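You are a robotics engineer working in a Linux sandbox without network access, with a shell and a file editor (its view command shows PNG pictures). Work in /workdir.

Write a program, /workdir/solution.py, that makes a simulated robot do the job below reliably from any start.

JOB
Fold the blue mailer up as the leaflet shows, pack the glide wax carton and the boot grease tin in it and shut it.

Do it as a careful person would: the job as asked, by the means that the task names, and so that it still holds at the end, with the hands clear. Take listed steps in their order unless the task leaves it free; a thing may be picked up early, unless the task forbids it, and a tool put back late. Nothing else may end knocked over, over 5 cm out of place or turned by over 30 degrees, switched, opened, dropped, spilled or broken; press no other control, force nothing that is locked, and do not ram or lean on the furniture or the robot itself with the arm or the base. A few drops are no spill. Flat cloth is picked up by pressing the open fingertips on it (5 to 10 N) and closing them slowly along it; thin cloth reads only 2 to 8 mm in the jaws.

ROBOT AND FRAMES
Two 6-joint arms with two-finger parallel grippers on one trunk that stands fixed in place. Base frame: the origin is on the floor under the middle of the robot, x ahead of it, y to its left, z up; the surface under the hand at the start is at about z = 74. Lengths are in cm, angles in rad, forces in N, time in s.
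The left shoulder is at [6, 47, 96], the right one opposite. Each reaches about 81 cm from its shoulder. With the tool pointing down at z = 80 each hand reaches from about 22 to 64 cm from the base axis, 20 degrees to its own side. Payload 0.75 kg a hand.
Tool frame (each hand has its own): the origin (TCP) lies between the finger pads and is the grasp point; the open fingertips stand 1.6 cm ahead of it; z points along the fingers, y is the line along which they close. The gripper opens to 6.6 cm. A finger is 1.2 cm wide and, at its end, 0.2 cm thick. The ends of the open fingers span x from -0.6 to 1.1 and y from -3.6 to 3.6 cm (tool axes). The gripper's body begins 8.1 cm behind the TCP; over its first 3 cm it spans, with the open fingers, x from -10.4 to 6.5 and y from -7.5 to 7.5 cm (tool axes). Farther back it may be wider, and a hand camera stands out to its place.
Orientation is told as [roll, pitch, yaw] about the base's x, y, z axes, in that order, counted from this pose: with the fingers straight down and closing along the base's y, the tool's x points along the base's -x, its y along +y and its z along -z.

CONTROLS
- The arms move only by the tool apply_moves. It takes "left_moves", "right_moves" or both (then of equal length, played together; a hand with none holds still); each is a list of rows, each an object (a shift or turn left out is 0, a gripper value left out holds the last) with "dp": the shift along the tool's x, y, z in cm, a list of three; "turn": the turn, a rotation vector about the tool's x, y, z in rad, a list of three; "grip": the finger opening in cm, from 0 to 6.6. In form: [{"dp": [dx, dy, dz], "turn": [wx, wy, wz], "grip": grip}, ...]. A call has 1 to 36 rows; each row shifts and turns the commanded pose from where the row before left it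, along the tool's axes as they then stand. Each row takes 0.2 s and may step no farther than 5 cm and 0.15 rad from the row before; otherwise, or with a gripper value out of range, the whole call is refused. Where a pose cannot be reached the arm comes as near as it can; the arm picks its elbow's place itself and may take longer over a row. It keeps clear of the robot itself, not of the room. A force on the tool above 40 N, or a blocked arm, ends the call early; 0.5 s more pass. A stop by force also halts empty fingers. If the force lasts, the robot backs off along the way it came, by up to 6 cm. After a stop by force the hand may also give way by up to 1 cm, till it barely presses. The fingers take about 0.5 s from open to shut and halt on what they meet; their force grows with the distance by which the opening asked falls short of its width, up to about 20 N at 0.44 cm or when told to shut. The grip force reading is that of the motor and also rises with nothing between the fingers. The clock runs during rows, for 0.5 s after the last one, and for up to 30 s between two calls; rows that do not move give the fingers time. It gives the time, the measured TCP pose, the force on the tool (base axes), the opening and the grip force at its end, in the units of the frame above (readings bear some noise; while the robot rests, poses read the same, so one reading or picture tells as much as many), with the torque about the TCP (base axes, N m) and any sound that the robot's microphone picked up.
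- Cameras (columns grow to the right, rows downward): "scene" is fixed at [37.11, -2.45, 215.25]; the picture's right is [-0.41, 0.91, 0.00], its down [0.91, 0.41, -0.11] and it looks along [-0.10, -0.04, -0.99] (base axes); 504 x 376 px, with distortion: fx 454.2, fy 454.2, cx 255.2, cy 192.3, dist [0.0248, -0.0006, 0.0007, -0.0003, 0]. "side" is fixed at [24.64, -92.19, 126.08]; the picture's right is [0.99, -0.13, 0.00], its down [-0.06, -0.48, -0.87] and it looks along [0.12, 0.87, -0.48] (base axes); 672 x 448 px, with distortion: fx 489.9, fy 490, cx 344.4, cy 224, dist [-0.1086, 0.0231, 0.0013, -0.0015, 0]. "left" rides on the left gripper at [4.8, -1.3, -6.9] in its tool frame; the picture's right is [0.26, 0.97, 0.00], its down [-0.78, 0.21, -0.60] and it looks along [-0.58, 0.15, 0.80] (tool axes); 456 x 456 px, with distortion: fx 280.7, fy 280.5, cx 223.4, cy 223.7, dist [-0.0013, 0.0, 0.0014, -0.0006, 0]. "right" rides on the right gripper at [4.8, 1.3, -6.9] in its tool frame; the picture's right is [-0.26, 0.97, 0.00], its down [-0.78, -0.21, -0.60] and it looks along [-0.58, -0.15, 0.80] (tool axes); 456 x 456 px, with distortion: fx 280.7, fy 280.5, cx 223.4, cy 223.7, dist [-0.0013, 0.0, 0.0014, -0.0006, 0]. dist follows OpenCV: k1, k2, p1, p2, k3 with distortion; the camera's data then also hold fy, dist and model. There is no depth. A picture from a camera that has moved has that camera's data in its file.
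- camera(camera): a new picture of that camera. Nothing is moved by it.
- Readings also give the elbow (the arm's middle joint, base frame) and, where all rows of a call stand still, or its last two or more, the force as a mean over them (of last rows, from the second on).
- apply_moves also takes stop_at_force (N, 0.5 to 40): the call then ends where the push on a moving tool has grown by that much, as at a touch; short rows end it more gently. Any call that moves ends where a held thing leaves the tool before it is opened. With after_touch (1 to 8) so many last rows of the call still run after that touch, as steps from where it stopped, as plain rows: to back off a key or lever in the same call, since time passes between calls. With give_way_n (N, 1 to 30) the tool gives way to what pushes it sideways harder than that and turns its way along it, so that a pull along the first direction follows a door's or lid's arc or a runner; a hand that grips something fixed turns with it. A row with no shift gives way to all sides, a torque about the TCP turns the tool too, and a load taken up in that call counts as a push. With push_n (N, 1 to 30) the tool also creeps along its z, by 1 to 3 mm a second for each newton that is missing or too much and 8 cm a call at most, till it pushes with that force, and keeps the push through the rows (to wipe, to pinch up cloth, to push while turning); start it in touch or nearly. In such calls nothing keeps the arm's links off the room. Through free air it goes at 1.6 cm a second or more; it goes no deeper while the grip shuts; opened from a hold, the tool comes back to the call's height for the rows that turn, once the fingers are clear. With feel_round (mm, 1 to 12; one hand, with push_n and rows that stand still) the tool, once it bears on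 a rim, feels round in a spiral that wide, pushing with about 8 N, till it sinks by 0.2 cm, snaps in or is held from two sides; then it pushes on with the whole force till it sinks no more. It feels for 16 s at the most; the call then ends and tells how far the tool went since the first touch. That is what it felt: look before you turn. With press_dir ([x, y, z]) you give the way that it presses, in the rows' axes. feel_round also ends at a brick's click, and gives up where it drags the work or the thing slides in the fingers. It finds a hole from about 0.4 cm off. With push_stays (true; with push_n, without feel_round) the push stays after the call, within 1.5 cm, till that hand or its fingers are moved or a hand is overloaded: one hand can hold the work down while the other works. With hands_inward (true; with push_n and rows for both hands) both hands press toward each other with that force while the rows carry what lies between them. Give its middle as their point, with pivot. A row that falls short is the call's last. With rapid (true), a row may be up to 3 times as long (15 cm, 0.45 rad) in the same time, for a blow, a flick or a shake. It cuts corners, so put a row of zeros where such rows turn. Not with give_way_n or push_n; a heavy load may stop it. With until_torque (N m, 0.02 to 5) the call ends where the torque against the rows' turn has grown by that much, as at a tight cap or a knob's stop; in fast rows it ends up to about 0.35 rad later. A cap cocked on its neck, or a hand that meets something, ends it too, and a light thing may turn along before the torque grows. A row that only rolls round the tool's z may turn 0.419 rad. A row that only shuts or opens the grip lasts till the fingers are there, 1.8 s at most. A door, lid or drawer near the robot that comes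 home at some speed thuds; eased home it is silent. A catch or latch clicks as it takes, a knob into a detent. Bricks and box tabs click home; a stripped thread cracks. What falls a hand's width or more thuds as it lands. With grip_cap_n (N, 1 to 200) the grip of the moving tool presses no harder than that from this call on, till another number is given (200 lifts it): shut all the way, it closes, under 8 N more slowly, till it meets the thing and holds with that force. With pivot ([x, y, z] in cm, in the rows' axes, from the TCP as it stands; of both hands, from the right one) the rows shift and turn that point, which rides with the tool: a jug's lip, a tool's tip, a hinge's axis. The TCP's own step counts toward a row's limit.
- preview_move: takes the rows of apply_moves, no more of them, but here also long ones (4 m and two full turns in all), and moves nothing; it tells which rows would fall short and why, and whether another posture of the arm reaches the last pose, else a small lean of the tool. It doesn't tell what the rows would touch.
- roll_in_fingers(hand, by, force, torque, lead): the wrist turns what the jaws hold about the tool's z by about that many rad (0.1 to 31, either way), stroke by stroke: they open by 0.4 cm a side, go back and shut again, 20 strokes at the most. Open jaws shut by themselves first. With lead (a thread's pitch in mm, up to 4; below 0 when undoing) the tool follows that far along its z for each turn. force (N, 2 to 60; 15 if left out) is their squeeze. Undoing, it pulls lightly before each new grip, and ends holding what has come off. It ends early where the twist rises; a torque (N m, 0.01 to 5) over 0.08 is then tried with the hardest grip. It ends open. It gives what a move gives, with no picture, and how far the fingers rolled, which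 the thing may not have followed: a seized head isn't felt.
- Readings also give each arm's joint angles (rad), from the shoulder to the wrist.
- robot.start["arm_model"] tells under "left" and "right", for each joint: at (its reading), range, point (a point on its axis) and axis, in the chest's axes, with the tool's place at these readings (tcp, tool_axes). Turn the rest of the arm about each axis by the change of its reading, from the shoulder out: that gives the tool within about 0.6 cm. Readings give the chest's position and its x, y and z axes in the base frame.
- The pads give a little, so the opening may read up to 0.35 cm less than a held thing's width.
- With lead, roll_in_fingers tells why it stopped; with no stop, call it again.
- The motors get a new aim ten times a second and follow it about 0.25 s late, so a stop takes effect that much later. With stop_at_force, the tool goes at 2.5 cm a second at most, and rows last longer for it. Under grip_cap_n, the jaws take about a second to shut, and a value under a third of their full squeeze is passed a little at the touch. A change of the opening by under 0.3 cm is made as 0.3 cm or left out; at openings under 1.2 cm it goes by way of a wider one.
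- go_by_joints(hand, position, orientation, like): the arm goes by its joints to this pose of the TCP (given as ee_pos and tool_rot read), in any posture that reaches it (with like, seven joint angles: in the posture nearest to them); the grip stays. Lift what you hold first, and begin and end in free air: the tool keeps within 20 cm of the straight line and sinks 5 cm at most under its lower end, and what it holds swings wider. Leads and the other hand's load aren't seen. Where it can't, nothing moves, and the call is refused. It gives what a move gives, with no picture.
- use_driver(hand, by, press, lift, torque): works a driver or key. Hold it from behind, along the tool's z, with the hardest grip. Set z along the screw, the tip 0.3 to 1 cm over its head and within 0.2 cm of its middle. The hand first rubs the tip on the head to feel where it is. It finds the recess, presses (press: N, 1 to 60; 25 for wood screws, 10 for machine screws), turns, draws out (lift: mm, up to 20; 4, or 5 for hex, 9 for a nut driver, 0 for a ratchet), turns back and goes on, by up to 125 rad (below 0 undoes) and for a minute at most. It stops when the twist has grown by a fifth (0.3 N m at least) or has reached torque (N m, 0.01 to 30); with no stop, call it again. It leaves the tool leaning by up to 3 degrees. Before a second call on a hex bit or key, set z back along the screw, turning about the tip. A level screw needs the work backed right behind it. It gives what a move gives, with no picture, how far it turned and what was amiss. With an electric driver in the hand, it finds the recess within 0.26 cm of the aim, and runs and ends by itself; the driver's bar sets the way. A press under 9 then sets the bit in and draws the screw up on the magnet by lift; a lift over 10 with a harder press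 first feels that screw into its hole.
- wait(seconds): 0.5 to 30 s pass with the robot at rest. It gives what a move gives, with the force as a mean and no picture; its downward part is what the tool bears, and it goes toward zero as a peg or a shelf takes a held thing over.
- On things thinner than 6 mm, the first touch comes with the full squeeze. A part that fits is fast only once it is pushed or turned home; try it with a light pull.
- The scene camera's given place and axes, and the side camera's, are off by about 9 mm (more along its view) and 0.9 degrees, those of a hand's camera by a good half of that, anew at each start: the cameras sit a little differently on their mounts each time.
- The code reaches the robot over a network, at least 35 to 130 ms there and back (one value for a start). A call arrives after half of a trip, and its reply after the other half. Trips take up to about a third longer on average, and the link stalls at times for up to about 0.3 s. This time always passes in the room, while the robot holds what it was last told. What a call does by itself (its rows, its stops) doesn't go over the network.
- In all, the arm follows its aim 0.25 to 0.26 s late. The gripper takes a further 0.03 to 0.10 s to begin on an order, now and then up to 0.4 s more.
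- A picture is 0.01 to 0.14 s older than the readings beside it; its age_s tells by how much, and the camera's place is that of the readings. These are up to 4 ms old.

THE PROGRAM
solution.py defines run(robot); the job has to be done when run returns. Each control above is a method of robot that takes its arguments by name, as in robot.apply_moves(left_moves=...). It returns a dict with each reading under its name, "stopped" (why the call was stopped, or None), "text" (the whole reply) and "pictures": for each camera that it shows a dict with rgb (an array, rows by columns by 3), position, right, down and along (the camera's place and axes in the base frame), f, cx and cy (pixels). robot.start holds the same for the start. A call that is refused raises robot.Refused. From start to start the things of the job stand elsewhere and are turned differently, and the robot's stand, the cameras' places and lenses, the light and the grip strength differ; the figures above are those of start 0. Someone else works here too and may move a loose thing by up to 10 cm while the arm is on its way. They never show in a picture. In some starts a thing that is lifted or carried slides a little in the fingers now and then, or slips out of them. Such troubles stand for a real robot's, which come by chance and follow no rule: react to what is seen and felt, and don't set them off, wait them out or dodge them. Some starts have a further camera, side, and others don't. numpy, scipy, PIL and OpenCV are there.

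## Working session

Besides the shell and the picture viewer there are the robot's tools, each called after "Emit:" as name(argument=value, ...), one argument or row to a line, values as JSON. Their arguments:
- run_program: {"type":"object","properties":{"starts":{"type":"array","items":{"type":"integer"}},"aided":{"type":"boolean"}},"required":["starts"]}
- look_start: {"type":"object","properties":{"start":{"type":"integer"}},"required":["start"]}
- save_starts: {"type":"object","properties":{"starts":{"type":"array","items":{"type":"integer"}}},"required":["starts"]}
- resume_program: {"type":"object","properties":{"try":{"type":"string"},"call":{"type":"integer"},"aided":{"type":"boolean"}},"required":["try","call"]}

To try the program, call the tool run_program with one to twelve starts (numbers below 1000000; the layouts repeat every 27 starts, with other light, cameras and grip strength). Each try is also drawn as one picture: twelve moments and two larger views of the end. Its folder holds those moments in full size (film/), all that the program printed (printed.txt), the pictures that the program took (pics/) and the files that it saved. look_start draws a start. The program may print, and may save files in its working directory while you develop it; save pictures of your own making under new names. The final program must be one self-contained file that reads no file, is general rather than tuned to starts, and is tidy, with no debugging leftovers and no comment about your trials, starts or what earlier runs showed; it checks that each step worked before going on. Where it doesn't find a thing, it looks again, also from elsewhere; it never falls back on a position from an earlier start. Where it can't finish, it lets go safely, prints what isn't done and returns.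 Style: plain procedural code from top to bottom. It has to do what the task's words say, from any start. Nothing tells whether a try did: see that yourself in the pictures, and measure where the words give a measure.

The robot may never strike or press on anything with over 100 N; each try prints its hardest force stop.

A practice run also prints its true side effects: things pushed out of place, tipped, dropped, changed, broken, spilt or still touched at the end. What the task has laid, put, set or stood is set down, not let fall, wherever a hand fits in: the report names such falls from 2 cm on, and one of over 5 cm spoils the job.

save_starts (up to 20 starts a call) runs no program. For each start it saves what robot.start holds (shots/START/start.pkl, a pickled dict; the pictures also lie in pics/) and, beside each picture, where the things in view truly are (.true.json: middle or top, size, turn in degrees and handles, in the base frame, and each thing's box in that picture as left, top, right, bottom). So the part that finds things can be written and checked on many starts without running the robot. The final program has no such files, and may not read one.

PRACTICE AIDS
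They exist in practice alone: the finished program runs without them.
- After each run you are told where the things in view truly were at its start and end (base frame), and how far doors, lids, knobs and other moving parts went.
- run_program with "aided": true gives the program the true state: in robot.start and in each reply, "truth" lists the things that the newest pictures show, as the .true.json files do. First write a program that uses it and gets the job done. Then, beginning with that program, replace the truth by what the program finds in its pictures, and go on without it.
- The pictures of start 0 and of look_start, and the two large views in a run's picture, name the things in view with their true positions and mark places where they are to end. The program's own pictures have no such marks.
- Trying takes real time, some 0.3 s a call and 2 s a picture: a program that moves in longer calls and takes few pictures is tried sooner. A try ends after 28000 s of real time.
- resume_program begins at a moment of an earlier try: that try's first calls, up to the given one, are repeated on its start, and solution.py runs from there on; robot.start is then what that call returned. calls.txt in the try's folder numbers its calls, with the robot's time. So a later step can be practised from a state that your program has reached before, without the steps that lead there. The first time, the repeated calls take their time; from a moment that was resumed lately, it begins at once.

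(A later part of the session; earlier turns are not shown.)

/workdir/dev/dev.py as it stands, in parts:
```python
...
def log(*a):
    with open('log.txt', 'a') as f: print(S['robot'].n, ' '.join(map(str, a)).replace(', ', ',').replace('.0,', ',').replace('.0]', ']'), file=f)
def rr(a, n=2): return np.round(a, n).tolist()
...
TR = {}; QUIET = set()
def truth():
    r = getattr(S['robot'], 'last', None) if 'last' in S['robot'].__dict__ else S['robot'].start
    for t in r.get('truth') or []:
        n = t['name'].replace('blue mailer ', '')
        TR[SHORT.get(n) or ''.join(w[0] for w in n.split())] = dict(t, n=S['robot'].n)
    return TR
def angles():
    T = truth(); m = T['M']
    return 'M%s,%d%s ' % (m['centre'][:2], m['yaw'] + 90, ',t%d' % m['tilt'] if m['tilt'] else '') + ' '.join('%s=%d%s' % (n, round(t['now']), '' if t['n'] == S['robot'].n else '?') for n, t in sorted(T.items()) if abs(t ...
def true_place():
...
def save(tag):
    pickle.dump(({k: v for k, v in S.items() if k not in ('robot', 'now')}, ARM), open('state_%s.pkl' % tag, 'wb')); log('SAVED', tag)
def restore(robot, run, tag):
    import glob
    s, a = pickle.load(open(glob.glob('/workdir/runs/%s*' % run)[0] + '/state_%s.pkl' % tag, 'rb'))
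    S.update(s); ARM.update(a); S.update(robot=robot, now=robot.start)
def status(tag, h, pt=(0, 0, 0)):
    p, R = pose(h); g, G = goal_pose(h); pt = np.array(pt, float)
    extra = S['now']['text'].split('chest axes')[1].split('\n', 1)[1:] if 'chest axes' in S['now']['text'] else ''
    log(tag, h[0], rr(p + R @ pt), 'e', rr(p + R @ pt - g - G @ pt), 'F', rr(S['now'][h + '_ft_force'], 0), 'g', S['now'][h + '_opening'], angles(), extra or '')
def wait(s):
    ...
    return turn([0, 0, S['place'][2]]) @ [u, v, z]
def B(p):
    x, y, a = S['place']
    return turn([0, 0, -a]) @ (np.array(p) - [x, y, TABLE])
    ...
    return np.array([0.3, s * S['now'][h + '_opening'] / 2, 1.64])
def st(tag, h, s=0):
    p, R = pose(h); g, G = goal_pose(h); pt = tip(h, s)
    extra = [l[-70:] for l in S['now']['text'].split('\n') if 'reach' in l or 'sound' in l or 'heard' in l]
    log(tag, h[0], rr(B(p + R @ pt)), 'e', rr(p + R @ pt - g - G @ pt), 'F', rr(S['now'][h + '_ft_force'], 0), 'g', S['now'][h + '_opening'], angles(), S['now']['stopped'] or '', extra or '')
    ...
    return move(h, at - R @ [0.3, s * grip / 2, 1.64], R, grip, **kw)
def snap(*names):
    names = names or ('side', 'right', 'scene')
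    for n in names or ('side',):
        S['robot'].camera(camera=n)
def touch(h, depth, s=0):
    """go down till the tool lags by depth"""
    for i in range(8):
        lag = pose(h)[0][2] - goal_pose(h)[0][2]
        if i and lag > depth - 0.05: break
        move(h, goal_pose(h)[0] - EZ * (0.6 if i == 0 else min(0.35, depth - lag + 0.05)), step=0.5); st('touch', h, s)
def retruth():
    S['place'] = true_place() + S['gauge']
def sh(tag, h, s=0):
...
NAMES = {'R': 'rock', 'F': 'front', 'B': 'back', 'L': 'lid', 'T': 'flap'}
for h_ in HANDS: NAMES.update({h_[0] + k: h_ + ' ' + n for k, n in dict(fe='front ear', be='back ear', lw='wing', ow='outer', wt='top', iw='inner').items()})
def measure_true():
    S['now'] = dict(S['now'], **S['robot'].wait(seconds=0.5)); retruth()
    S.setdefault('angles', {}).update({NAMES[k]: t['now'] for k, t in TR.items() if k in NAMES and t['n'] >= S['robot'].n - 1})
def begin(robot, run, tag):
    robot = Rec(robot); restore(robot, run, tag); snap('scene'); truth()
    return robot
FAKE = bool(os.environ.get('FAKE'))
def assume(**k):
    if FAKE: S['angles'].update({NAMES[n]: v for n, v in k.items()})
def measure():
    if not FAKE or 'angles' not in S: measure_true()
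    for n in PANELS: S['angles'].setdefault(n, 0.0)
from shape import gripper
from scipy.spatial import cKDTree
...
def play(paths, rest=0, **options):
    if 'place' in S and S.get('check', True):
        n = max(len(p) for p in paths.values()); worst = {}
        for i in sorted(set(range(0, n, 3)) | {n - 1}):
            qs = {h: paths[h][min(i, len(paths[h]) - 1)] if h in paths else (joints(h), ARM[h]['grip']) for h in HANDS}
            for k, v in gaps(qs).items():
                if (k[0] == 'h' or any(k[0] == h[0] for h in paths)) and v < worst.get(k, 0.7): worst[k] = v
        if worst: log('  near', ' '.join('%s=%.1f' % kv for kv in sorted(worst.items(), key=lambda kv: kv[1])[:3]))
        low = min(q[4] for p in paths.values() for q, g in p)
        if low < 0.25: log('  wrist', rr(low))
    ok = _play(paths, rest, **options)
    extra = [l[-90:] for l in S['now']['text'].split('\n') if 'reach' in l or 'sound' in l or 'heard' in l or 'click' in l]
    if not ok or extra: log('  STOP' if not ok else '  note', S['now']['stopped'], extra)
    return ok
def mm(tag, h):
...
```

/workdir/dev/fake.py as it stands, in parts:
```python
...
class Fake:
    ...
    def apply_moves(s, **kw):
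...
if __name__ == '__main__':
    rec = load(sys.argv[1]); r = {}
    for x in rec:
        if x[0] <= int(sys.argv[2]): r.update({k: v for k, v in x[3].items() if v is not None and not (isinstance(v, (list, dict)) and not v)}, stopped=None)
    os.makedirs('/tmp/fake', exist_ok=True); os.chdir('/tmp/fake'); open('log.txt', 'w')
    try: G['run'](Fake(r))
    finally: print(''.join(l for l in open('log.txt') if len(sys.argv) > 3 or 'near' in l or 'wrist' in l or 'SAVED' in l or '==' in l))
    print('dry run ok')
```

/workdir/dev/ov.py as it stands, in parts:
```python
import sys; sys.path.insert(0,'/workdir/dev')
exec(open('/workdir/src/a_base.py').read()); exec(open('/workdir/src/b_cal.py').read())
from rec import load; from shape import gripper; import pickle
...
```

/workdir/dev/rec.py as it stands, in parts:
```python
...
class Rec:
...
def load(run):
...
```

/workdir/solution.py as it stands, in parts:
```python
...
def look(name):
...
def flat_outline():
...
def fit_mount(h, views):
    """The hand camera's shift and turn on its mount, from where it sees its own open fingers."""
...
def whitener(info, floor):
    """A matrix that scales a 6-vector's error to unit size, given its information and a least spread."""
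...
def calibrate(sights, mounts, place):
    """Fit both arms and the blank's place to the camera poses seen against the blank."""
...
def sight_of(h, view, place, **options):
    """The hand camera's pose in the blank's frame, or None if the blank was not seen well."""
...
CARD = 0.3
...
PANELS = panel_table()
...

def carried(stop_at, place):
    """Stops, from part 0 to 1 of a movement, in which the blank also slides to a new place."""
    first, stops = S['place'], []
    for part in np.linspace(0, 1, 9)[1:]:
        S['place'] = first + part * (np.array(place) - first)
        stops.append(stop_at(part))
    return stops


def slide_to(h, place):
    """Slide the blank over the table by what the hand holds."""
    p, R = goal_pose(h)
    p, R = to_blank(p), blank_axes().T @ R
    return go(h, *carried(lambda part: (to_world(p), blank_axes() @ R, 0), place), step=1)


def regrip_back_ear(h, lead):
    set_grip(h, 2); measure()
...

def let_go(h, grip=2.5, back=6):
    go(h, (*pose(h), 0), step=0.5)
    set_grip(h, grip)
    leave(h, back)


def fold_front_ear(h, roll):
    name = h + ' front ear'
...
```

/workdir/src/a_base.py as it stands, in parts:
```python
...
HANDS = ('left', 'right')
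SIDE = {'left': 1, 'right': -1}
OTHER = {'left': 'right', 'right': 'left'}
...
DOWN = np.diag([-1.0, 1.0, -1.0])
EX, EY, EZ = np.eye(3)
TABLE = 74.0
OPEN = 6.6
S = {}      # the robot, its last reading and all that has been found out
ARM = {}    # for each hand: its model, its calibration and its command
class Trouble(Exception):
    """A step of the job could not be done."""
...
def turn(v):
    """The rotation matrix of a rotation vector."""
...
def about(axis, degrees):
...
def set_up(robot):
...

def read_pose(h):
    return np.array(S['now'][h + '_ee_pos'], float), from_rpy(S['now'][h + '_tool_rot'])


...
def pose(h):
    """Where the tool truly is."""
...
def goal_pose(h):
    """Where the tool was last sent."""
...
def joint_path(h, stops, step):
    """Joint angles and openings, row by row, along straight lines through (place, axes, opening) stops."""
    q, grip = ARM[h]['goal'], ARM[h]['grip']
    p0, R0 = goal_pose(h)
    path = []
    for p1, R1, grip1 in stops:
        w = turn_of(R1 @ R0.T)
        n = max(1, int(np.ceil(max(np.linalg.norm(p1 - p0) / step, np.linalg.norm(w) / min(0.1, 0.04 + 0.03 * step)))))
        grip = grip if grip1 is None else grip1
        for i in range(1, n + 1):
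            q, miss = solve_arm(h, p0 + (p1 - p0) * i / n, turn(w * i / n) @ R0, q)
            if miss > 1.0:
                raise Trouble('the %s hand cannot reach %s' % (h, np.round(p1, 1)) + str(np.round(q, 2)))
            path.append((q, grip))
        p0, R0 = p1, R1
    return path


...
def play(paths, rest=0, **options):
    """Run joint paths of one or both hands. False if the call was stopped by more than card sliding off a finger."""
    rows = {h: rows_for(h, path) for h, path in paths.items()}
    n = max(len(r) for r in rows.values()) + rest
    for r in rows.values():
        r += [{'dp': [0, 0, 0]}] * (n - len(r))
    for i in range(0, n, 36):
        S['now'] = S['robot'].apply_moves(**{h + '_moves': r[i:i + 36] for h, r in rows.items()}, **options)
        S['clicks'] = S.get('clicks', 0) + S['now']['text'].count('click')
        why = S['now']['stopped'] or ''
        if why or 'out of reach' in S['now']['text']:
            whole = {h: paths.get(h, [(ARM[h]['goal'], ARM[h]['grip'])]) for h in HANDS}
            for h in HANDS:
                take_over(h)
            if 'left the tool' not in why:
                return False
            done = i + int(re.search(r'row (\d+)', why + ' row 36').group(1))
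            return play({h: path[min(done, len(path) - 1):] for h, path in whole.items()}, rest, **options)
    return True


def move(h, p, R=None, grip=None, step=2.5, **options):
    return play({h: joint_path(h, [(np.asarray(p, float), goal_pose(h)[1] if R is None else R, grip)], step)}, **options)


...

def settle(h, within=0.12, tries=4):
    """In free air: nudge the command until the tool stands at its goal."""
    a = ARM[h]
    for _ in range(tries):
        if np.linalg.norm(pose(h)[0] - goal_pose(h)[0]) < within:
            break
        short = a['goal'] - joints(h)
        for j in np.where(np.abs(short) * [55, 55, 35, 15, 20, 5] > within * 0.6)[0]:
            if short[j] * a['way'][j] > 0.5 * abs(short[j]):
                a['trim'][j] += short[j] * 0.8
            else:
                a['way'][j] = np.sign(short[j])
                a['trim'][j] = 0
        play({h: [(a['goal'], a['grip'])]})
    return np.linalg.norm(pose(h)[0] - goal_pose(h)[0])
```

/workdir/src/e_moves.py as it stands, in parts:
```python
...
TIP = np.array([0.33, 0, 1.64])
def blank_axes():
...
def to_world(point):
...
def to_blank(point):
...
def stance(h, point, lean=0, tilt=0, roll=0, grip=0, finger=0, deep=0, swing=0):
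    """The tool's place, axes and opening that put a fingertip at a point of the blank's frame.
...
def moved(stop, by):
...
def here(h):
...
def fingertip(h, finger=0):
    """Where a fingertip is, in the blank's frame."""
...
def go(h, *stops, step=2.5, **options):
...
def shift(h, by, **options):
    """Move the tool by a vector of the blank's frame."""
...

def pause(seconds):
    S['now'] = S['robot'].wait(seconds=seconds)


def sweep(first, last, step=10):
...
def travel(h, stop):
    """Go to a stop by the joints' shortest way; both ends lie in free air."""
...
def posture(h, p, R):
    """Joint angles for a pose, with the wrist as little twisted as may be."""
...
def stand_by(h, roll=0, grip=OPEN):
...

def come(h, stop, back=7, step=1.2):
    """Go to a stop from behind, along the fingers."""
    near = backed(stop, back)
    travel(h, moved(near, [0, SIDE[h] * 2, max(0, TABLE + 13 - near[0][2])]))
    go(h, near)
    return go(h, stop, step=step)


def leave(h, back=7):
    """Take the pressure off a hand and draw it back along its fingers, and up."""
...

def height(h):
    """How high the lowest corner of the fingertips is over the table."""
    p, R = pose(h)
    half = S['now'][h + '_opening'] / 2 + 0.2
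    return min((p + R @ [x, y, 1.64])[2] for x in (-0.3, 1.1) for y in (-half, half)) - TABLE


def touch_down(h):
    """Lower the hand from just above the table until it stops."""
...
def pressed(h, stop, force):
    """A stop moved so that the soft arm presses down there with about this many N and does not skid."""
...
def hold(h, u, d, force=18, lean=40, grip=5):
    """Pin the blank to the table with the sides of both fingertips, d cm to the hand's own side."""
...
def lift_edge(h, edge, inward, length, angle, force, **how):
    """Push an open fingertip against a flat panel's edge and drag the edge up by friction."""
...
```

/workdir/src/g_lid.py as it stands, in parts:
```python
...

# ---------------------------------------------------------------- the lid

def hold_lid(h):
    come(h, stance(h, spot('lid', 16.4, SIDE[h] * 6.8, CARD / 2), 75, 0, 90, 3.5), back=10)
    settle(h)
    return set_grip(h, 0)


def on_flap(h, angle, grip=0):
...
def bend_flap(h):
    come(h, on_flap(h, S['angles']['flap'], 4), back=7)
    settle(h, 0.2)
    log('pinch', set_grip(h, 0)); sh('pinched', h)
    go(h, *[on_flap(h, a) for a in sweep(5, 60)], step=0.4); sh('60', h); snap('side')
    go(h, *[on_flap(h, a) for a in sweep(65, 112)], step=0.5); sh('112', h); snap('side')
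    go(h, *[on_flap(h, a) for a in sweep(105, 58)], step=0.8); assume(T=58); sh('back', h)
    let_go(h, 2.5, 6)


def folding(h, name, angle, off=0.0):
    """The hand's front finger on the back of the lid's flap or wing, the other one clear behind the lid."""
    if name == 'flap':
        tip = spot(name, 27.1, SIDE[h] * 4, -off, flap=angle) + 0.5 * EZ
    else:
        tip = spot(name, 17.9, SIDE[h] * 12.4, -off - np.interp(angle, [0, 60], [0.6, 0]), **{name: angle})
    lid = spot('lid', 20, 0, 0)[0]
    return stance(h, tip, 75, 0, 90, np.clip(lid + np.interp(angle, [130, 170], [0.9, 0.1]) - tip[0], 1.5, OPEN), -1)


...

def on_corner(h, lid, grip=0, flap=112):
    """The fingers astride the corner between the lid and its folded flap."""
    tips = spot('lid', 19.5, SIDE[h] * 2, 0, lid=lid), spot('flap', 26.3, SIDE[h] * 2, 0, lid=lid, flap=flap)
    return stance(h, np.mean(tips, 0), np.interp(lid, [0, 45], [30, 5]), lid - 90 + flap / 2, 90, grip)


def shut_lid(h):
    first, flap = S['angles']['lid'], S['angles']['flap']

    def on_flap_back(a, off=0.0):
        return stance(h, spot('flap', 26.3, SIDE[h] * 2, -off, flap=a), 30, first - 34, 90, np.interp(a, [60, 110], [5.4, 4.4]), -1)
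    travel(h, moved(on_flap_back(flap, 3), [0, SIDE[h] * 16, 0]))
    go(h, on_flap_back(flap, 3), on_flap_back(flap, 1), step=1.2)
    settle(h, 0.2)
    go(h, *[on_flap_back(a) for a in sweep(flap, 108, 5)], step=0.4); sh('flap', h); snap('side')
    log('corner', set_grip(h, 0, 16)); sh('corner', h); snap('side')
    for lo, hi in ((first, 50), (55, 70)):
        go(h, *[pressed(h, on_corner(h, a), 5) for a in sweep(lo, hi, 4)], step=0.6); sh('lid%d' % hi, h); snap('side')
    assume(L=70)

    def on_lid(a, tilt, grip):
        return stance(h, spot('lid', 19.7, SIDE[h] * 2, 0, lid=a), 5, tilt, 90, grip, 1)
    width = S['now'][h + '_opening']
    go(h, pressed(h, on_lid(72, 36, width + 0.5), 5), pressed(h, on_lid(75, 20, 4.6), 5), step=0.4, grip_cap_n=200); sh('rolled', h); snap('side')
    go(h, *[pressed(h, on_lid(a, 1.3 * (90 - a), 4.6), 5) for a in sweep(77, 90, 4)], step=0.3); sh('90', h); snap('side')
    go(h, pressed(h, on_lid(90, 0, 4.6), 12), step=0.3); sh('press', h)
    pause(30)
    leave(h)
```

```bash
cd /workdir && mkdir -p old && cp -r src old/src1 && cp dev/dev.py old/dev1.py && python3 - <<'E'
s=open('src/a_base.py').read()
s=s.replace(" + str(np.round(q, 2)))",")")
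s=s.replace("""        S['now'] = S['robot'].apply_moves(**{h + '_moves': r[i:i + 36] for h, r in rows.items()}, **options)
        S['clicks'] = S.get('clicks', 0) + S['now']['text'].count('click')
""","""        take_reply(S['robot'].apply_moves(**{h + '_moves': r[i:i + 36] for h, r in rows.items()}, **options))
""")
s=s.replace("""def read_pose(h):""","""def take_reply(reply):
    S['now'] = reply
    S['clicks'] += reply['text'].count('click')


def read_pose(h):""")
s=s.replace("S.update(robot=robot, now=robot.start)","S.update(robot=robot, now=robot.start, clicks=0)")
i=s.index("def move(h, p"); j=s.index("def settle(")
s=s[:i]+s[j:]
open('src/a_base.py','w').write(s)

s=open('src/e_moves.py').read()
s=s.replace("    S['now'] = S['robot'].wait(seconds=seconds)","    take_reply(S['robot'].wait(seconds=seconds))")
s=s.replace('''def pause(seconds):''','''def pinch(h):
    """Shut the fingers; True if they hold card."""
    settle(h, 0.15)
    return 0.08 < set_grip(h, 0) < 0.7


def pause(seconds):''')
s=s.replace('''def come(h, stop, back=7, step=1.2):''','''def nudge(h, stop, within=0.2):
    """Go to a stop against light resistance, by aiming beyond it; gives the stop that was aimed at."""
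    aimed = stop
    for _ in range(3):
        go(h, aimed, step=0.4)
        short = stop[0] - pose(h)[0]
        if np.linalg.norm(short) < within:
            break
        aimed = aimed[0] + np.clip(0.8 * short, -0.6, 0.6), stop[1], stop[2]
    return here(h)


def come(h, stop, back=7, step=1.2):''')
s=s.replace('''def height(h):''','''def let_go(h, grip=2.5, back=6):
    go(h, (*pose(h), 0), step=0.5)
    set_grip(h, grip)
    leave(h, back)


def height(h):''')
s+='''

def carried(stop_at, place):
    """Stops, from part 0 to 1 of a movement, in which the blank also slides to a new place."""
    first, stops = S['place'], []
    for part in np.linspace(0, 1, 9)[1:]:
        S['place'] = first + part * (np.array(place) - first)
        stops.append(stop_at(part))
    return stops


def slide_to(h, place):
    """Slide the blank over the table by what the hand holds."""
    p, R = goal_pose(h)
    p, R = to_blank(p), blank_axes().T @ R
    return go(h, *carried(lambda part: (to_world(p), blank_axes() @ R, 0), place), step=1)
'''
open('src/e_moves.py','w').write(s)
E
cat > src/e_survey.py <<'E'


# ---------------------------------------------------------------- looking about

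# Hand poses for the calibration: ahead, to the side, height, lean, tilt and roll.
SURVEY = [(1, 27, 19, 10, 0, 90), (0, 16, 22, 10, 0, 10), (-4, 18, 14, 45, 0, 0), (-3, 8, 12, 25, -10, 30),
          (4, 12, 13, 35, -15, 70), (0, 20, 12, 20, 0, 95), (-4, 6, 16, 20, 10, 60), (-8, 4, 15, 10, 20, 160),
          (-3, 20, 17, 0, 25, 120), (0, 16, 16, 70, 0, -60), (-2, 18, 14, 0, -10, 45)]


def survey():
    """Calibrate both arms and their cameras by looking at the flat blank from many poses."""
    place, sights, mounts = S['place'], [], {}
    for h in HANDS:
        S['place'], views = np.r_[np.clip(place[:2], [29, -7], [35, 7]), 0], []
        for u, d, z, lean, tilt, roll in SURVEY:
            travel(h, stance(h, [u, SIDE[h] * d, z - TIP[2]], lean, tilt, roll, OPEN))
            views.append(look(h))
        stand_by(h, 90)
        sights += filter(None, [sight_of(h, view, place) for view in views])
        mount, info = fit_mount(h, views)
        mounts[h] = mount, whitener(info, [0.06] * 3 + [0.002] * 3)
    S['place'], error = calibrate(sights, mounts, place); log('cal', len(sights), rr(error), rr(S['place'], 3))


def lookout(h):
    """A pose from which the hand's camera sees the mailer from its own side."""
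    return np.array([S['place'][0], S['place'][1] + SIDE[h] * 27, TABLE + 19]), about(EX, -SIDE[h] * 10) @ DOWN @ about(EZ, SIDE[h] * 90), OPEN
E
cat > src/e_things.py <<'E'


# ---------------------------------------------------------------- the carton and the tin

THINGS = {'left': dict(name='glide wax carton', size=(8.5, 4.2, 1.8), v=3.4),
          'right': dict(name='boot grease tin', size=(5.2, 5.2, 1.9), v=-2.9)}


def on_thing(at, yaw, z, grip=0):
    """The hand astride a thing, tilted along its length, with the fingertips z over the table."""
    R = turn([0, 0, yaw]) @ about(EY, -16) @ DOWN @ about(EZ, 180)
    return np.array([at[0], at[1], TABLE + z]) - R @ TIP, R, grip


def grip_yaw(h, at, yaw):
    """Of the two ways to take a thing, the one that keeps the wrist free and its camera toward the robot."""
    def cost(yaw):
        try:
            return 20 * (abs(posture(h, *on_thing(at, yaw, 3)[:2])[5]) > 2.85) - np.cos(yaw)
        except Trouble:
            return 100
    return min([yaw, yaw + np.pi], key=cost)


def holds(h):
    return abs(S['now'][h + '_opening'] - THINGS[h]['size'][1]) < 0.7


def pick_up(h):
    """Find the hand's thing, take it and lift it just off the table; gives how high the fingertips were."""
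    thing = THINGS[h]
    for _ in range(4):
        at, yaw = find_thing(h)
        for _ in range(4):
            yaw = grip_yaw(h, at, yaw)
            travel(h, on_thing(at, yaw, 9, OPEN))
            before = at
            at, yaw = see_thing(h, at, yaw) or find_thing(h)
            if np.linalg.norm(at - before) < 2.5:
                break
        yaw = grip_yaw(h, at, yaw)
        travel(h, on_thing(at, yaw, 3.2, OPEN))
        settle(h)
        go(h, on_thing(at, yaw, 0.6, OPEN), step=0.6)
        settle(h, 0.2)
        low = fingertip(h)[2]
        set_grip(h, 0, 11); sh('picked', h)
        if holds(h) and low < 1.3:
            shift(h, [0, 0, 1.3], step=0.7)
            return low
        set_grip(h, OPEN)
        shift(h, [0, 0, 10])
    raise Trouble('the %s cannot be picked up' % thing['name'])


def put_down(h, at, yaw, z):
    """Set the held thing down and let it go; False if it was lost on the way."""
    go(h, on_thing(at, yaw, z + 1.2), step=1.5)
    held = holds(h)
    if held:
        settle(h, 0.2)
        go(h, on_thing(at, yaw, z - 0.2), step=0.4); sh('down', h)
    set_grip(h, min(OPEN, THINGS[h]['size'][1] + 1.1))
    shift(h, [0, 0, 3], step=0.8)
    return held


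def in_the_way(h, points):
    """Which of these places are too near to the blank, as it lies and is lined up, or to the hands' work."""
    near = (points[:, 0] < 44) & (np.abs(points[:, 1]) < 39)
    outline = flat_outline()[0][::4]
    for part in np.linspace(0, 1, 7):
        x, y, yaw = S['place'] + part * (LINED_UP - S['place'])
        gap = np.linalg.norm(points[:, None] - (outline @ turn([0, 0, yaw]).T)[:, :2] - [x, y], axis=2).min(1)
        near |= gap < THINGS[h]['size'][0] / 2 + 2
    return near | (np.abs(points[:, 1]) < 27)


def set_aside(h):
    """Move the hand's thing to where it is clear of the folding."""
    for _ in range(4):
        at = find_thing(h)[0]
        if not in_the_way(h, at[None])[0]:
            return stand_by(h, 90)
        spots = np.array([[x, SIDE[h] * d] for x in np.arange(32, 51) for d in np.arange(28, 48)], float)
        free = np.abs(spots[:, 1] - S['place'][1]) < 52
        for margin in ([0, 0], [2, 0], [-2, 0], [0, -2 * SIDE[h]]):
            free &= ~in_the_way(h, spots + margin)
        spot = spots[free][np.linalg.norm(spots[free] - at, axis=1).argmin()]
        low = pick_up(h)
        yaw = grip_yaw(h, spot, -SIDE[h] * 0.4)
        travel(h, on_thing(spot, yaw, low + 1.6))
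        put_down(h, spot, yaw, low)
        shift(h, [0, 0, 7])
    raise Trouble('the %s stays in the way' % THINGS[h]['name'])


def pack(h):
    s, thing = SIDE[h], THINGS[h]
    for _ in range(4):
        low = pick_up(h)
        yaw, at = S['place'][2], to_world([0.6, thing['v'], 0])
        beside = to_world([0.3, s * 15, 0])
        travel(h, on_thing(to_world([0.3, s * 26, 0]), yaw, low + 1.6))
        go(h, on_thing(beside, yaw, low + 1.4))
        if holds(h):
            go(h, on_thing(beside, yaw, low + 8.2), on_thing(at, yaw, low + 8.2), on_thing(at, yaw, low + 2), step=2)
            done = put_down(h, at, yaw, low + CARD)
            go(h, moved(here(h), [-2, 0, 6.5]), moved(here(h), [-2, s * 17, 8]))
            if done:
                return
        else:
            set_grip(h, OPEN)
            shift(h, [0, s * 5, 10])
    raise Trouble('the %s is not packed' % thing['name'])
E
cat > src/f_steps.py <<'E'


# ---------------------------------------------------------------- walls and ears

LINED_UP = np.array([27.5, -2.5, 0.17])


def line_up():
    """Drag the flat blank to where both hands reach it well."""
    for _ in range(3):
        off = S['place'] - LINED_UP
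        if np.linalg.norm(off[:2]) < 2 and abs(off[2]) < 0.1:
            return
        u, first, paths = np.clip(31 - S['place'][0], -2, 8), S['place'], {}

        def on_blank(h, z=CARD):
            return stance(h, [u, SIDE[h] * 8, z], 25)
        for h in HANDS:
            come(h, on_blank(h, 1.5))
            touch_down(h)
        for h in HANDS:
            S['place'] = first
            paths[h] = joint_path(h, carried(lambda part: pressed(h, on_blank(h), 8), LINED_UP), 1.0)
        n = max(len(path) for path in paths.values())
        play({h: [path[i * len(path) // n] for i in range(n)] for h, path in paths.items()}); sh('dragged', 'right')
        for h in HANDS:
            leave(h)
        stand_by('left', 90)
        observe('right')
    raise Trouble('the blank does not slide into place')


def bend_back_ear(h, top, seconds):
    s, name, wall = SIDE[h], h + ' back ear', S['angles']['back']

    def at(a, w=3.8):
        return stance(h, spot(name, 8.5, s * (9 + w), 0, **{name: a}), np.interp(a, [50, 90], [48, 30]), wall / 4, grip=3, finger=1)
    first = max(S['angles'][name] - 14, 7 if wall < 15 else -14)
    come(h, at(first, 6.6), back=4)
    settle(h, 0.15)
    go(h, at(first), step=0.6); sh('under', h, s)
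    go(h, *[at(a) for a in sweep(first, top)], step=0.6); sh('top', h, s)
    pause(seconds)
    go(h, *[at(a) for a in sweep(top, 60)], step=1)
    leave(h, 3)


def raise_first_ear(h):
    """With the other hand pinning the blank, lift the back ear off the table and fold it upright."""
    s, name = SIDE[h], h + ' back ear'
    hold(OTHER[h], 5, 3, 20)
    observe(h)
    for force in (12, 14, 10, 16, 12, 18):
        if S['angles'][name] < 5:
            lift_edge(h, np.array([8.6, s * 14.2, 0]), [0, -s, 0], 5.2, 34, force, lean=5, finger=1)
            leave(h, 3)
            observe(h, {name: 10})
        if S['angles'][name] >= 5:
            bend_back_ear(h, 150, 3)
            observe(h, {name: 85})
        if S['angles'][name] > 70:
            leave(OTHER[h])
            return
    raise Trouble('the back ear does not lift')


def on_back_ear(h, wall, grip=0, lead=-25, lift=0):
    """The hand on the upright back ear, as a handle for the back wall."""
    name = h + ' back ear'
    point = spot(name, 9.2, SIDE[h] * 12.4, CARD / 2, back=wall, rock=0, lift=lift, **{name: 90})
    return stance(h, point, 0, wall + lead, 0, grip, deep=2)


def take(h, stop_at, what, back=6):
    """Pinch card at the stop that stop_at gives; after a miss, look again."""
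    for _ in range(3):
        come(h, stop_at(), back)
        if pinch(h):
            return
        let_go(h, 4, back)
        observe(h)
    raise Trouble('the %s hand cannot get hold of the %s' % (h, what))


def regrip_back_ear(h, lead):
    set_grip(h, 2.5)
    observe(OTHER[h])
    go(h, on_back_ear(h, S['angles']['back'], 2.5, lead), step=1)
    if not pinch(h):
        let_go(h, 4)
        observe(h)
        take(h, lambda: on_back_ear(h, S['angles']['back'], 4.5, lead), 'back ear')


def raise_back_wall(h):
    """Give the back wall's crease its first bend, by the ear."""
    observe(OTHER[h])
    take(h, lambda: on_back_ear(h, S['angles']['back'], 4.5, 0), 'back ear', 7)
    slide_to(h, [27.5, 0, 0])
    regrip_back_ear(h, -25)
    go(h, *[pressed(h, on_back_ear(h, b), b / 10) for b in sweep(5, 66)], step=0.5); mm('wall', h)
    pause(3)
    go(h, *[pressed(h, on_back_ear(h, b), (b - 34) / 6) for b in sweep(60, 34)], step=0.7); mm('down', h)
    S['angles']['back'] = 28
    slide_to(h, [30, 0, 0])


def rock_blank(h):
    """Tip the blank over its back wall's crease, so that its front comes off the table."""
    regrip_back_ear(h, -5)
    wall = S['angles']['back']
    go(h, *[on_back_ear(h, b, lead=-5) for b in sweep(wall, 12)], step=0.7)
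    go(h, *carried(lambda part: on_back_ear(h, 12 - 22 * part, lead=-5, lift=4 * part), [28.5, 0, 0]), step=0.7); mm('rocked', h)
    observe(OTHER[h], dict(rock=wall + 10, lift=4))


def on_front_wall(h, wall, grip=0, lag=0, roll=90, **changed):
    """The hand on the front wall, its fingers square to it but for a lag."""
    point = spot('front', -11.2, SIDE[h] * 6, CARD / 2, front=wall, **changed)
    return stance(h, point, 12 if roll > 0 else 20, 90 - wall - dict(S['angles'], **changed).get('rock', 0) - lag, roll, grip, deep=1.64 if roll > 0 else 3)


def raise_front_wall(h):
    """Take the front wall over from the other hand's rocking, set the blank down and bend the wall well over."""
    o = OTHER[h]
    take(h, lambda: on_front_wall(h, 0, 5, 55 - S['angles']['rock']), 'front wall'); mm('pinched', h)
    rocked = S['angles']['rock']
    set_grip(o, 3)
    leave(o)
    stand_by(o, 90)
    S['angles'].update(rock=0, lift=0)

    def lowered(part):
        stop = on_front_wall(h, 55 - rocked + (35 + rocked) * part, rock=rocked * (1 - part), lift=max(0, 4 - 12 * part))
        return pressed(h, stop, 5 * part ** 2)
    go(h, *carried(lowered, [29, 0, 0]), step=0.6); mm('down', h); assume(F=110)
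    go(h, *[pressed(h, on_front_wall(h, a), 6) for a in sweep(95, 145)], step=0.5); mm('over', h)
    pause(5)
    go(h, *[pressed(h, on_front_wall(h, a), (a - 80) / 11) for a in sweep(140, 80)], step=0.7); mm('back', h); assume(F=82)
    slide_to(h, [35.5, 0, 0])
    go(h, pressed(h, on_front_wall(h, 82), 4), step=0.5); mm('slid', h)
    observe(o, dict(front=82, back=24))


def fold_front_ear(h, roll):
    name = h + ' front ear'

    def at(a, off=1.3):
        return stance(h, spot(name, -8.8, SIDE[h] * 12.5, CARD / 2 - off, **{name: a}), 22, 0, roll)
    first = S['angles'][name]
    come(h, at(first, 2.6), back=5)
    settle(h, 0.25)
    go(h, *[at(a) for a in sweep(first, 155)], step=0.7); sh('ear', h)
    pause(15)
    go(h, *[at(a) for a in sweep(150, 80)], step=1)
    leave(h, 5)
    observe(h, {name: 86})


def fix_front_wall(h):
    take(h, lambda: on_front_wall(h, S['angles']['front'], 3, roll=-90), 'front wall', 5)
    go(h, pressed(h, on_front_wall(h, 83, roll=-90), 7), step=0.5)


def on_ear_end(h, wall, lead, grip=0):
    """The hand on the far end of the folded back ear."""
    name = h + ' back ear'
    point = spot(name, 6.7, SIDE[h] * 12.9, CARD / 2, back=wall, **{name: 90})
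    return stance(h, point, 0, wall + lead, 180, grip)


def stand_back_wall(h):
    """Draw the back wall upright by its ear, in several pulls; the hand ends holding it there."""
    for pull in range(5):
        wall = S['angles']['back']
        lead, top = -18 - wall, min(88, wall + 49)
        take(h, lambda: on_ear_end(h, S['angles']['back'], lead, 4), 'back ear', 5)
        go(h, *[pressed(h, on_ear_end(h, b, lead), 2 + b / 20) for b in sweep(wall, top)], step=0.5); mm('wall', h)
        if top == 88:
            S['angles']['back'] = 88
            return
        pause(3 + 5 * pull)
        go(h, *[on_ear_end(h, b, lead) for b in sweep(top, 0.6 * top - 5)], step=0.7)
        let_go(h, 2.5, 5)
        observe(h, dict(back=0.6 * (top - 10)))
    raise Trouble('the back wall does not stand up')


def rolled(h, stop, angle):
    """A stop of the holding hand, with the mailer rolled up about the bottom's edge on that hand's side."""
    A, edge = about(blank_axes()[:, 0], -SIDE[h] * angle), to_world([0, SIDE[h] * 9.4, 0])
    return edge + A @ (stop[0] - edge), A @ stop[1], stop[2]


def start_side(h, u=-3.5, tilt=11):
    """While the other hand tips the mailer, get a finger under the side and bend it up once."""
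    s, o, name = SIDE[h], OTHER[h], h + ' outer'

    def at(a, grip=0):
        point = spot(h + ' inner', u, s * 19.9, 0 if grip else CARD / 2, **{name: a})
        R = about(blank_axes()[:, 0], -s * min(55, 90 - a)) @ stance(h, point, 0, tilt)[1]
        return to_world(point + [0, 0, 0.8 * (a < 1)]) - R @ (TIP + [0, s * grip / 2, 0]), R, grip
    firm = here(o)
    level = (*pose(o), 0)
    for tip in (7, 9, 11):
        go(o, level, rolled(o, level, tip), step=0.3); sh('rolled', o)
        come(h, at(0, 5.5), back=6); sh('under', h, s)
        go(o, level, firm, step=0.3)
        go(h, *[at(a, 5.5) for a in sweep(5, 30)], *[at(33, grip) for grip in (4.5, 3.5, 2.5, 1.5, 0)], step=0.6)
        held = 0.08 < set_grip(h, 0) < 0.7; sh('pinched', h)
        if held:
            go(h, *[at(a) for a in sweep(40, 88)], step=0.6); sh('up', h)
            pause(3)
            go(h, *[at(a) for a in sweep(85, 48)], step=0.8)
        let_go(h, 2.5, 5)
        observe(h, {name: 44 * held})
        if S['angles'][name] > 30:
            return
    raise Trouble('the %s side does not lift' % h)


def on_side(h, lean=0, grip=0, z=1.1):
    """The fingers astride the rolled side wall, low down."""
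    return stance(h, [-0.8, SIDE[h] * (9.5 if grip else 9.05), z], lean, 9, 180, grip, -1)


def roll_side(h, u=-0.8, tilt=9):
    """Stand the side up and roll its inner wall over and down, to a finger's width from shut."""
    s, name = SIDE[h], h + ' outer'

    def on_edge(a, off=0.0):
        point = spot(h + ' inner', u, s * 22.45, -off, **{name: a, h + ' top': 0, h + ' inner': 0})
        return (*stance(h, point, np.interp(a, [45, 85], [14, 25]), tilt, 180, 8.5, 1, 2.2)[:2], 6.5)

    def face(a, r):
        """Where the inner fingertip lies on the inner wall, as (d, z), once that has turned by a."""
        top, a = np.radians(min(a, 90)), np.radians(a)
        return (np.array([9.33, 6.45]) + 0.67 * np.array([-np.sin(top), np.cos(top)])
                + r * np.array([-np.sin(a), np.cos(a)]) + 0.2 * np.array([np.cos(a), np.sin(a)]))

    def on_face(a):
        d, z = face(a, np.interp(a, [20, 90], [4.3, 4.9]))
        return stance(h, [u, s * d, z], 25, tilt, 180, 6.5, 1)

    def astride(a):
        span = face(a, np.interp(a, [120, 180], [4.9, 5.1])) - [9.5, 1.35]
        return stance(h, [u, s * 9.5, 1.35], np.degrees(np.arctan2(span[1], -span[0])), tilt, 180, np.linalg.norm(span), -1)
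    first = S['angles'][name] - 12
    come(h, moved(on_edge(first), [0, s * 1.0, 0]), back=6)
    settle(h, 0.2)
    go(h, *[on_edge(a) for a in sweep(first, 85)], step=0.6); sh('upright', h, s); assume(**{h[0] + 'ow': 90})
    go(h, *[on_face(a) for a in sweep(10, 85)], step=0.5); sh('face', h, s); assume(**{h[0] + 'wt': 85})
    go(h, *[on_face(a) for a in sweep(90, 115)], step=0.5); sh('face', h, s); assume(**{h[0] + 'iw': 25})
    go(h, *[astride(a) for a in sweep(122, 152, 3)], step=0.4); sh('close', h, -s); assume(**{h[0] + 'iw': 90})
    pause(10)
    S['angles'].update({name: 90, h + ' top': 80, h + ' inner': 99})


def shut_side(h):
    """Squeeze the inner wall against the outer one."""
    s = SIDE[h]
    for lean in (-4, -8, 0, -6):
        nudge(h, on_side(h, lean, 3.3)); sh('low', h, -s)
        off = goal_pose(h)[0] - on_side(h, lean, 3.3)[0]
        stops = [on_side(h, lean * (grip - 0.9) / 2.4, grip) for grip in np.arange(3, 0.8, -0.3)]
        go(h, *[(p + off, R, grip) for p, R, grip in stops], step=0.3); sh('in', h, -s)
        if set_grip(h, 0) > 1.1:
            pause(10); sh('waited', h, -s)
        if S['now'][h + '_opening'] < 1.1:
            return
    raise Trouble('the %s inner wall does not shut' % h)


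def press_tabs_home(h):
    """Push the inner wall down, by the friction of a light grip, until both its tabs have clicked."""
    for cap in (11, 7, 15):
        if S['clicks'] < 2:
            go(h, on_side(h), step=0.4)
            set_grip(h, 0, cap); sh('cap%d' % cap, h)
        for force in range(14, 45, 6):
            if S['clicks'] < 2 and fingertip(h)[2] > 0.5:
                go(h, pressed(h, on_side(h), force), step=0.3); sh('press%d' % force, h)
        if S['clicks'] < 2:
            go(h, on_side(h, 0, 1.5), step=0.4); sh('eased', h)
    go(h, on_side(h, z=fingertip(h)[2]), step=0.4)
    set_grip(h, 1.8)
    nudge(h, on_side(h, 0, 1.8, 1.4))
    set_grip(h, 0)
    go(h, pressed(h, on_side(h, 0, 0, 1.4), 7), step=0.4); sh('firm', h)


def lock_side(h):
    observe(h)
    start_side(h)
    S['clicks'] = 0
    roll_side(h)
    shut_side(h)
    press_tabs_home(h)
E
python3 - <<'E'
s=open('/workdir/src/g_lid.py').read()
s='\n\n'+s[s.index('# ---------------------------------------------------------------- the lid'):]
s=s.replace("""    come(h, stance(h, spot('lid', 16.4, SIDE[h] * 6.8, CARD / 2), 75, 0, 90, 3.5), back=10)
    settle(h)
    return set_grip(h, 0)
""","""    take(h, lambda: stance(h, spot('lid', 16.4, SIDE[h] * 6.8, CARD / 2), 75, 0, 90, 3.5), 'lid', 10)
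""")
s=s.replace("""    come(h, on_flap(h, S['angles']['flap'], 4), back=7)
    settle(h, 0.2)
    log('pinch', set_grip(h, 0)); sh('pinched', h)
    go(h, *[on_flap(h, a) for a in sweep(5, 60)], step=0.4); sh('60', h); snap('side')
    go(h, *[on_flap(h, a) for a in sweep(65, 112)], step=0.5); sh('112', h); snap('side')
    go(h, *[on_flap(h, a) for a in sweep(105, 58)], step=0.8); assume(T=58); sh('back', h)
    let_go(h, 2.5, 6)
""","""    \"\"\"Bend the flap only so far that it keeps the spring with which it holds the lid shut.\"\"\"
    take(h, lambda: on_flap(h, S['angles']['flap'], 4), 'flap', 7)
    go(h, *[on_flap(h, a) for a in sweep(S['angles']['flap'] + 5, 112)], step=0.5); sh('112', h)
    go(h, *[on_flap(h, a) for a in sweep(105, 58)], step=0.8); assume(T=58)
    let_go(h, 2.5, 6)
    observe(h, dict(flap=56))
""")
i=s.index("def folding("); j=s.index("def on_corner(")
s=s[:i]+'''def on_wing(h, angle, off=0.0):
    """The hand's front finger on the back of the lid's wing, the other one clear behind the lid."""
    name = h + ' wing'
    tip = spot(name, 17.9, SIDE[h] * 12.4, -off - np.interp(angle, [0, 60], [0.6, 0]), **{name: angle})
    lid = spot('lid', 20, 0, 0)[0]
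    return stance(h, tip, 75, 0, 90, np.clip(lid + np.interp(angle, [130, 170], [0.9, 0.1]) - tip[0], 1.5, OPEN), -1)


def squeeze_wing(h):
    """Fold the wing flat on the lid and hold it there."""
    for _ in range(3):
        first = S['angles'][h + ' wing']
        come(h, on_wing(h, first, 1.3), back=8)
        settle(h, 0.2)
        go(h, *[on_wing(h, a) for a in sweep(first, 168, 5)], step=0.5); assume(**{h[0] + 'lw': 172})
        if 0.45 < set_grip(h, 0) < 1.3:
            return
        ease_off_wing(h)
        observe(h)
    raise Trouble('the %s wing does not fold' % h)


def ease_off_wing(h):
    go(h, *[on_wing(h, a) for a in sweep(165, 95, 5)], step=0.6); assume(**{h[0] + 'lw': 103})
    leave(h, 8)


'''+s[j:]
s=s.replace("; snap('side')","").replace("log('corner', set_grip(h, 0, 16))","set_grip(h, 0, 12)")
open('/workdir/src/g_lid.py','w').write(s)
E
cat > src/h_run.py <<'E'


# ---------------------------------------------------------------- the job

def get_ready():
    for h in HANDS:
        stand_by(h, 90)
    find_blank()
    survey()


def clear_table():
    for h in HANDS:
        set_aside(h)
    observe('right')
    line_up()


def raise_walls():
    raise_first_ear('right'); save('ear')
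    raise_back_wall('right')
    rock_blank('right')
    raise_front_wall('left')


def fold_ears():
    fold_front_ear('right', 0)
    fix_front_wall('right')
    let_go('left')
    observe('left')
    bend_back_ear('left', 150, 2)
    observe('left', {'left back ear': 85}); save('lbe')
    stand_back_wall('left')
    let_go('right')


def lock_sides():
    lock_side('right'); save('right')
    let_go('left')
    observe('left')
    fold_front_ear('left', 180)
    lock_side('left')
    let_go('right', 2.5, 8)
    stand_by('right', 90)
    let_go('left', 2.5, 8)
    observe('left', dict(front=89.5, back=90))


def pack_things():
    for h in HANDS:
        pack(h)
        observe(h)


def fold_lid():
    hold_lid('right')
    observe('left')
    bend_flap('left')
    squeeze_wing('left')
    pause(5)
    let_go('right', 3.5, 10)
    observe('right')
    squeeze_wing('right')
    pause(12)
    for h in HANDS:
        ease_off_wing(h)
        stand_by(h, 90)
    observe('left', {'left wing': 103, 'right wing': 103})


def shut_mailer():
    shut_lid('left')
    observe('left', dict(lid=91, flap=88))


STEPS = [get_ready, clear_table, raise_walls, fold_ears, lock_sides, pack_things, fold_lid, shut_mailer]
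E
python3 - <<'E'
s=open('/workdir/dev/dev.py').read()
i=s.index("def status("); j=s.index("def B(p)"); s=s[:i]+s[j:]
i=s.index("def st(tag"); j=s.index("def snap("); s=s[:i]+s[j:]
i=s.index("def touch(h"); j=s.index("def retruth"); s=s[:i]+s[j:]
i=s.index("def measure_true"); j=s.index("def begin("); s=s[:i]+s[j:]
i=s.index("def measure():"); j=s.index("from shape import"); s=s[:i]+s[j:]
s=s.replace("log('SAVED', tag)","log('SAVED', tag, 't', round(S['now']['t']))")
s=s.replace("if 'place' in S and S.get('check', True):","if 'angles' in S and FAKE:")
s+='''
def fresh():
    take_reply(S['robot'].wait(seconds=0.5)); return truth()
def dump(kind, **k):
    if FAKE: return
    for v in k.get('views', []): v['rgb'] = v['rgb'].astype(np.uint8)
    with open('obs.pkl', 'ab') as f:
        pickle.dump(dict(k, kind=kind, n=S['robot'].n, S={a: b for a, b in S.items() if a not in ('robot', 'now')}, ARM=ARM, truth=dict(TR), now={a: b for a, b in S['now'].items() if a != 'pictures'}), f)
'''
open('/workdir/dev/dev.py','w').write(s)
E
cat > dev/aided.py <<'E'
def find_blank():
    v = look('scene'); fresh(); S['place'] = true_place(); S['angles'] = {n: 0.0 for n in [*PANELS, 'rock', 'lift']}; dump('blank', views=[v])
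_survey = survey
def survey():
    p = S['place']
    if FAKE:
        g = globals(); keep = g['sight_of'], g['fit_mount'], g['calibrate']
        g.update(sight_of=lambda *a: None, fit_mount=lambda *a: (np.zeros(6), np.eye(6)), calibrate=lambda a, b, c: (c, 0))
    _survey(); S['gauge'] = S['place'] - p; log('gauge', rr(S['gauge'], 3))
    v = look('scene'); fresh(); dump('surveyed', views=[v])
def observe(h, expected={}):
    S['angles'].update(expected)
    p, R, g = lookout(h); s = SIDE[h]
    travel(h, (p, R, g)); views = [look(h), look('scene')]
    if not FAKE:
        fresh(); dump('observe', views=views, h=h, expected=expected); before = S['place']
        retruth(); S['angles'].update({NAMES[k]: t['now'] for k, t in TR.items() if k in NAMES and t['n'] >= S['robot'].n - 1})
        if S['angles']['rock']:
            S['place'] = before; S['angles']['lift'] = 4
        log('obs', h[0], angles())
def _thing(h):
    t = TR['gwc' if h == 'left' else 'bgt']
    return np.array(t['centre'][:2]) + S['gauge'][:2], np.radians((t['yaw'] + 90) % 180 - 90) if h == 'left' else 0.4
def find_thing(h):
    if FAKE: return THINGS[h].get('at') or _thing(h)
    travel(h, (np.array([30, SIDE[h] * 22, TABLE + 26]), DOWN @ about(EZ, -SIDE[h] * 40), OPEN))
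    views = [look(h), look('scene')]; fresh(); dump('find', views=views, h=h); return _thing(h)
def see_thing(h, at, yaw):
    if FAKE: return at, yaw
    views = [look(h)]; fresh(); dump('see', views=views, h=h); return _thing(h)
_put = put_down
def put_down(h, at, yaw, z):
    if FAKE: THINGS[h]['at'] = np.array(at[:2]), yaw
    return _put(h, at, yaw, z)
if FAKE:
    holds = lambda h: True
    _sg = set_grip
    def set_grip(h, g, cap=200):
        _sg(h, g, cap); S['now'][h + '_opening'] = max(g, 0.5); S['clicks'] = 2; return max(g, 0.5)
def steps(first=0, last=99):
    for step in STEPS[first:last]:
        log('==', step.__name__); step(); save(step.__name__)
E
cat > dev/exp.py <<'E'
def run(robot):
    set_up(Rec(robot)); truth()
    try: steps()
    except Trouble as e: log('TROUBLE', e); print('TROUBLE', e); snap('side', 'scene')
E
cat mk.sh; echo 'cat src/*.py dev/dev.py dev/aided.py dev/exp.py > solution.py' > mk.sh
python3 - <<'E'
s=open('/workdir/dev/fake.py').read()
s=s.replace("""    rec = load(sys.argv[1]); r = {}
""","""    import glob, json
    r = {}
    if sys.argv[1] == 'start':
        r = pickle.load(open('/workdir/shots/%s/start.pkl' % sys.argv[2], 'rb')); T = {}
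        for f in glob.glob('/workdir/shots/%s/pics/*.true.json' % sys.argv[2]):
            j = json.load(open(f)); T.update({t['name']: t for t in (j if isinstance(j, list) else j['things'])})
        r['truth'] = list(T.values()); rec = []
    else: rec = load(sys.argv[1])
""").replace("or '==' in l","or '==' in l or 'TROUBLE' in l")
open('/workdir/dev/fake.py','w').write(s)
E
./mk.sh; time python3 dev/fake.py start 13
```

```text
cd /workdir; cat src/*.py dev/dev.py dev/exp.py > solution.py; python3 -c "import ast;ast.parse(open('/workdir/solution.py').read())"
0 == get_ready
52 SAVED get_ready t 0
52 == clear_table
82   near lcam/plate=-0.4
82   wrist 0.19
83   near lcam/plate=-0.4
83   wrist 0.19
84   near lcam/plate=-0.3
84   wrist 0.22
91 SAVED clear_table t 0
91 == raise_walls
133 SAVED ear t 0
171   near lrail/left back ear=-1.2 lrail/back=-1.2 lrail/lid=0.0
173   near lrail/left back ear=-0.6 lrail/back=-0.6 lrail/lid=0.0
174   near lrail/plate=0.6
179 SAVED raise_walls t 0
179 == fold_ears
182   near h:d405/rail=0.3
184   near h:d405/rail=0.6
192   near h:d405/cam=0.1
218 SAVED lbe t 0
255 SAVED fold_ears t 0
255 == lock_sides
279   near rrail/right inner=0.5
291 SAVED right t 0
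333   near lrail/left inner=0.5
357 SAVED lock_sides t 0
357 == pack_things
362   near ld405/left wing=0.5
389 SAVED pack_things t 0
389 == fold_lid
413   near lrail/left wing=-0.6 lcam/left wing=0.6
427   near rrail/right wing=-0.6 rcam/right wing=0.6
442 SAVED fold_lid t 0
442 == shut_mailer
446   near lrail/flap=-0.2
447   near lrail/flap=-0.1
457 SAVED shut_mailer t 0

dry run ok
real	0m30.450s
user	0m28.985s
sys	0m1.296s
```

```bash
cd /workdir && sed -i "s/np.clip(31 - S\['place'\]\[0\], -2, 8)/np.clip(31 - S['place'][0], 4, 8)/; s/return stance(h, \[u, SIDE\[h\] \* 8, z\], 25)/return stance(h, [u, SIDE[h] * 8, z], 18)/" src/f_steps.py && sed -i 's/    try: steps()/    try: steps(0, int(os.environ.get("LAST", 99)))/' dev/exp.py && sed -i "s#os.makedirs('/tmp/fake', exist_ok=True); os.chdir('/tmp/fake')#d = '/tmp/fake%s' % sys.argv[2]; os.makedirs(d, exist_ok=True); os.chdir(d)#" dev/fake.py && ./mk.sh && seq 0 26 | LAST=2 xargs -P2 -I{} sh -c 'echo {} $(python3 dev/fake.py start {} 2>&1 | grep -v -e == -e SAVED -e "dry run" | tail -8 | tr "\n" ";")'
```

```text
0 54 near ld405/plate=0.6;55 near ld405/plate=-0.1;56 near ld405/plate=-0.1;57 near ld405/plate=0.0;;
1 ;
2 TROUBLE the right hand cannot reach [45.3 3.6 87. ];71 wrist 0.22;72 wrist 0.2;73 wrist 0.19;74 wrist 0.18;75 wrist 0.17;76 TROUBLE the right hand cannot reach [45.3 3.6 87. ];;
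3 58 wrist 0.12;59 wrist 0.11;60 wrist 0.07;61 wrist 0.07;62 wrist 0.09;;
4 ;
5 56 wrist 0.13;57 wrist 0.15;58 wrist 0.12;60 wrist 0.11;61 wrist 0.07;62 wrist 0.07;63 wrist 0.09;;
6 ;
7 57 wrist 0.12;58 wrist 0.11;59 wrist 0.07;60 wrist 0.07;61 wrist 0.09;66 wrist 0.24;67 wrist 0.24;;
8 ;
9 ;
10 TROUBLE the left hand cannot reach [45.8 1.4 87. ];69 TROUBLE the left hand cannot reach [45.8 1.4 87. ];;
11 60 near ld405/plate=0.6;60 wrist 0.06;61 near ld405/plate=0.6;61 wrist 0.06;62 wrist 0.07;82 wrist 0.25;83 wrist 0.24;;
12 79 wrist 0.24;80 wrist 0.23;81 wrist 0.23;82 wrist 0.22;83 wrist 0.22;;
13 ;
14 58 wrist 0.24;60 wrist 0.23;61 wrist 0.18;62 wrist 0.18;63 wrist 0.21;;
15 70 wrist 0.17;71 wrist 0.16;72 wrist 0.11;73 wrist 0.11;74 wrist 0.13;;
16 55 wrist 0.24;56 wrist 0.24;;
17 70 wrist 0.11;71 wrist 0.09;72 near rd405/plate=0.6;72 wrist 0.06;73 near rd405/plate=0.6;73 wrist 0.06;74 wrist 0.07;;
18 ;
20 55 wrist 0.18;56 wrist 0.18;57 wrist 0.2;;
19 70 wrist 0.11;72 wrist 0.09;73 near rd405/plate=0.6;73 wrist 0.06;74 near rd405/plate=0.6;74 wrist 0.06;75 wrist 0.07;;
21 ;
22 70 wrist 0.1;73 wrist 0.09;74 near rd405/plate=0.6;74 wrist 0.06;75 near rd405/plate=0.6;75 wrist 0.06;76 wrist 0.07;;
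23 70 wrist 0.11;71 wrist 0.09;72 near rd405/plate=0.6;72 wrist 0.06;73 near rd405/plate=0.6;73 wrist 0.06;74 wrist 0.07;;
24 ;
25 55 wrist 0.19;56 wrist 0.19;57 wrist 0.22;;
26 ;
```

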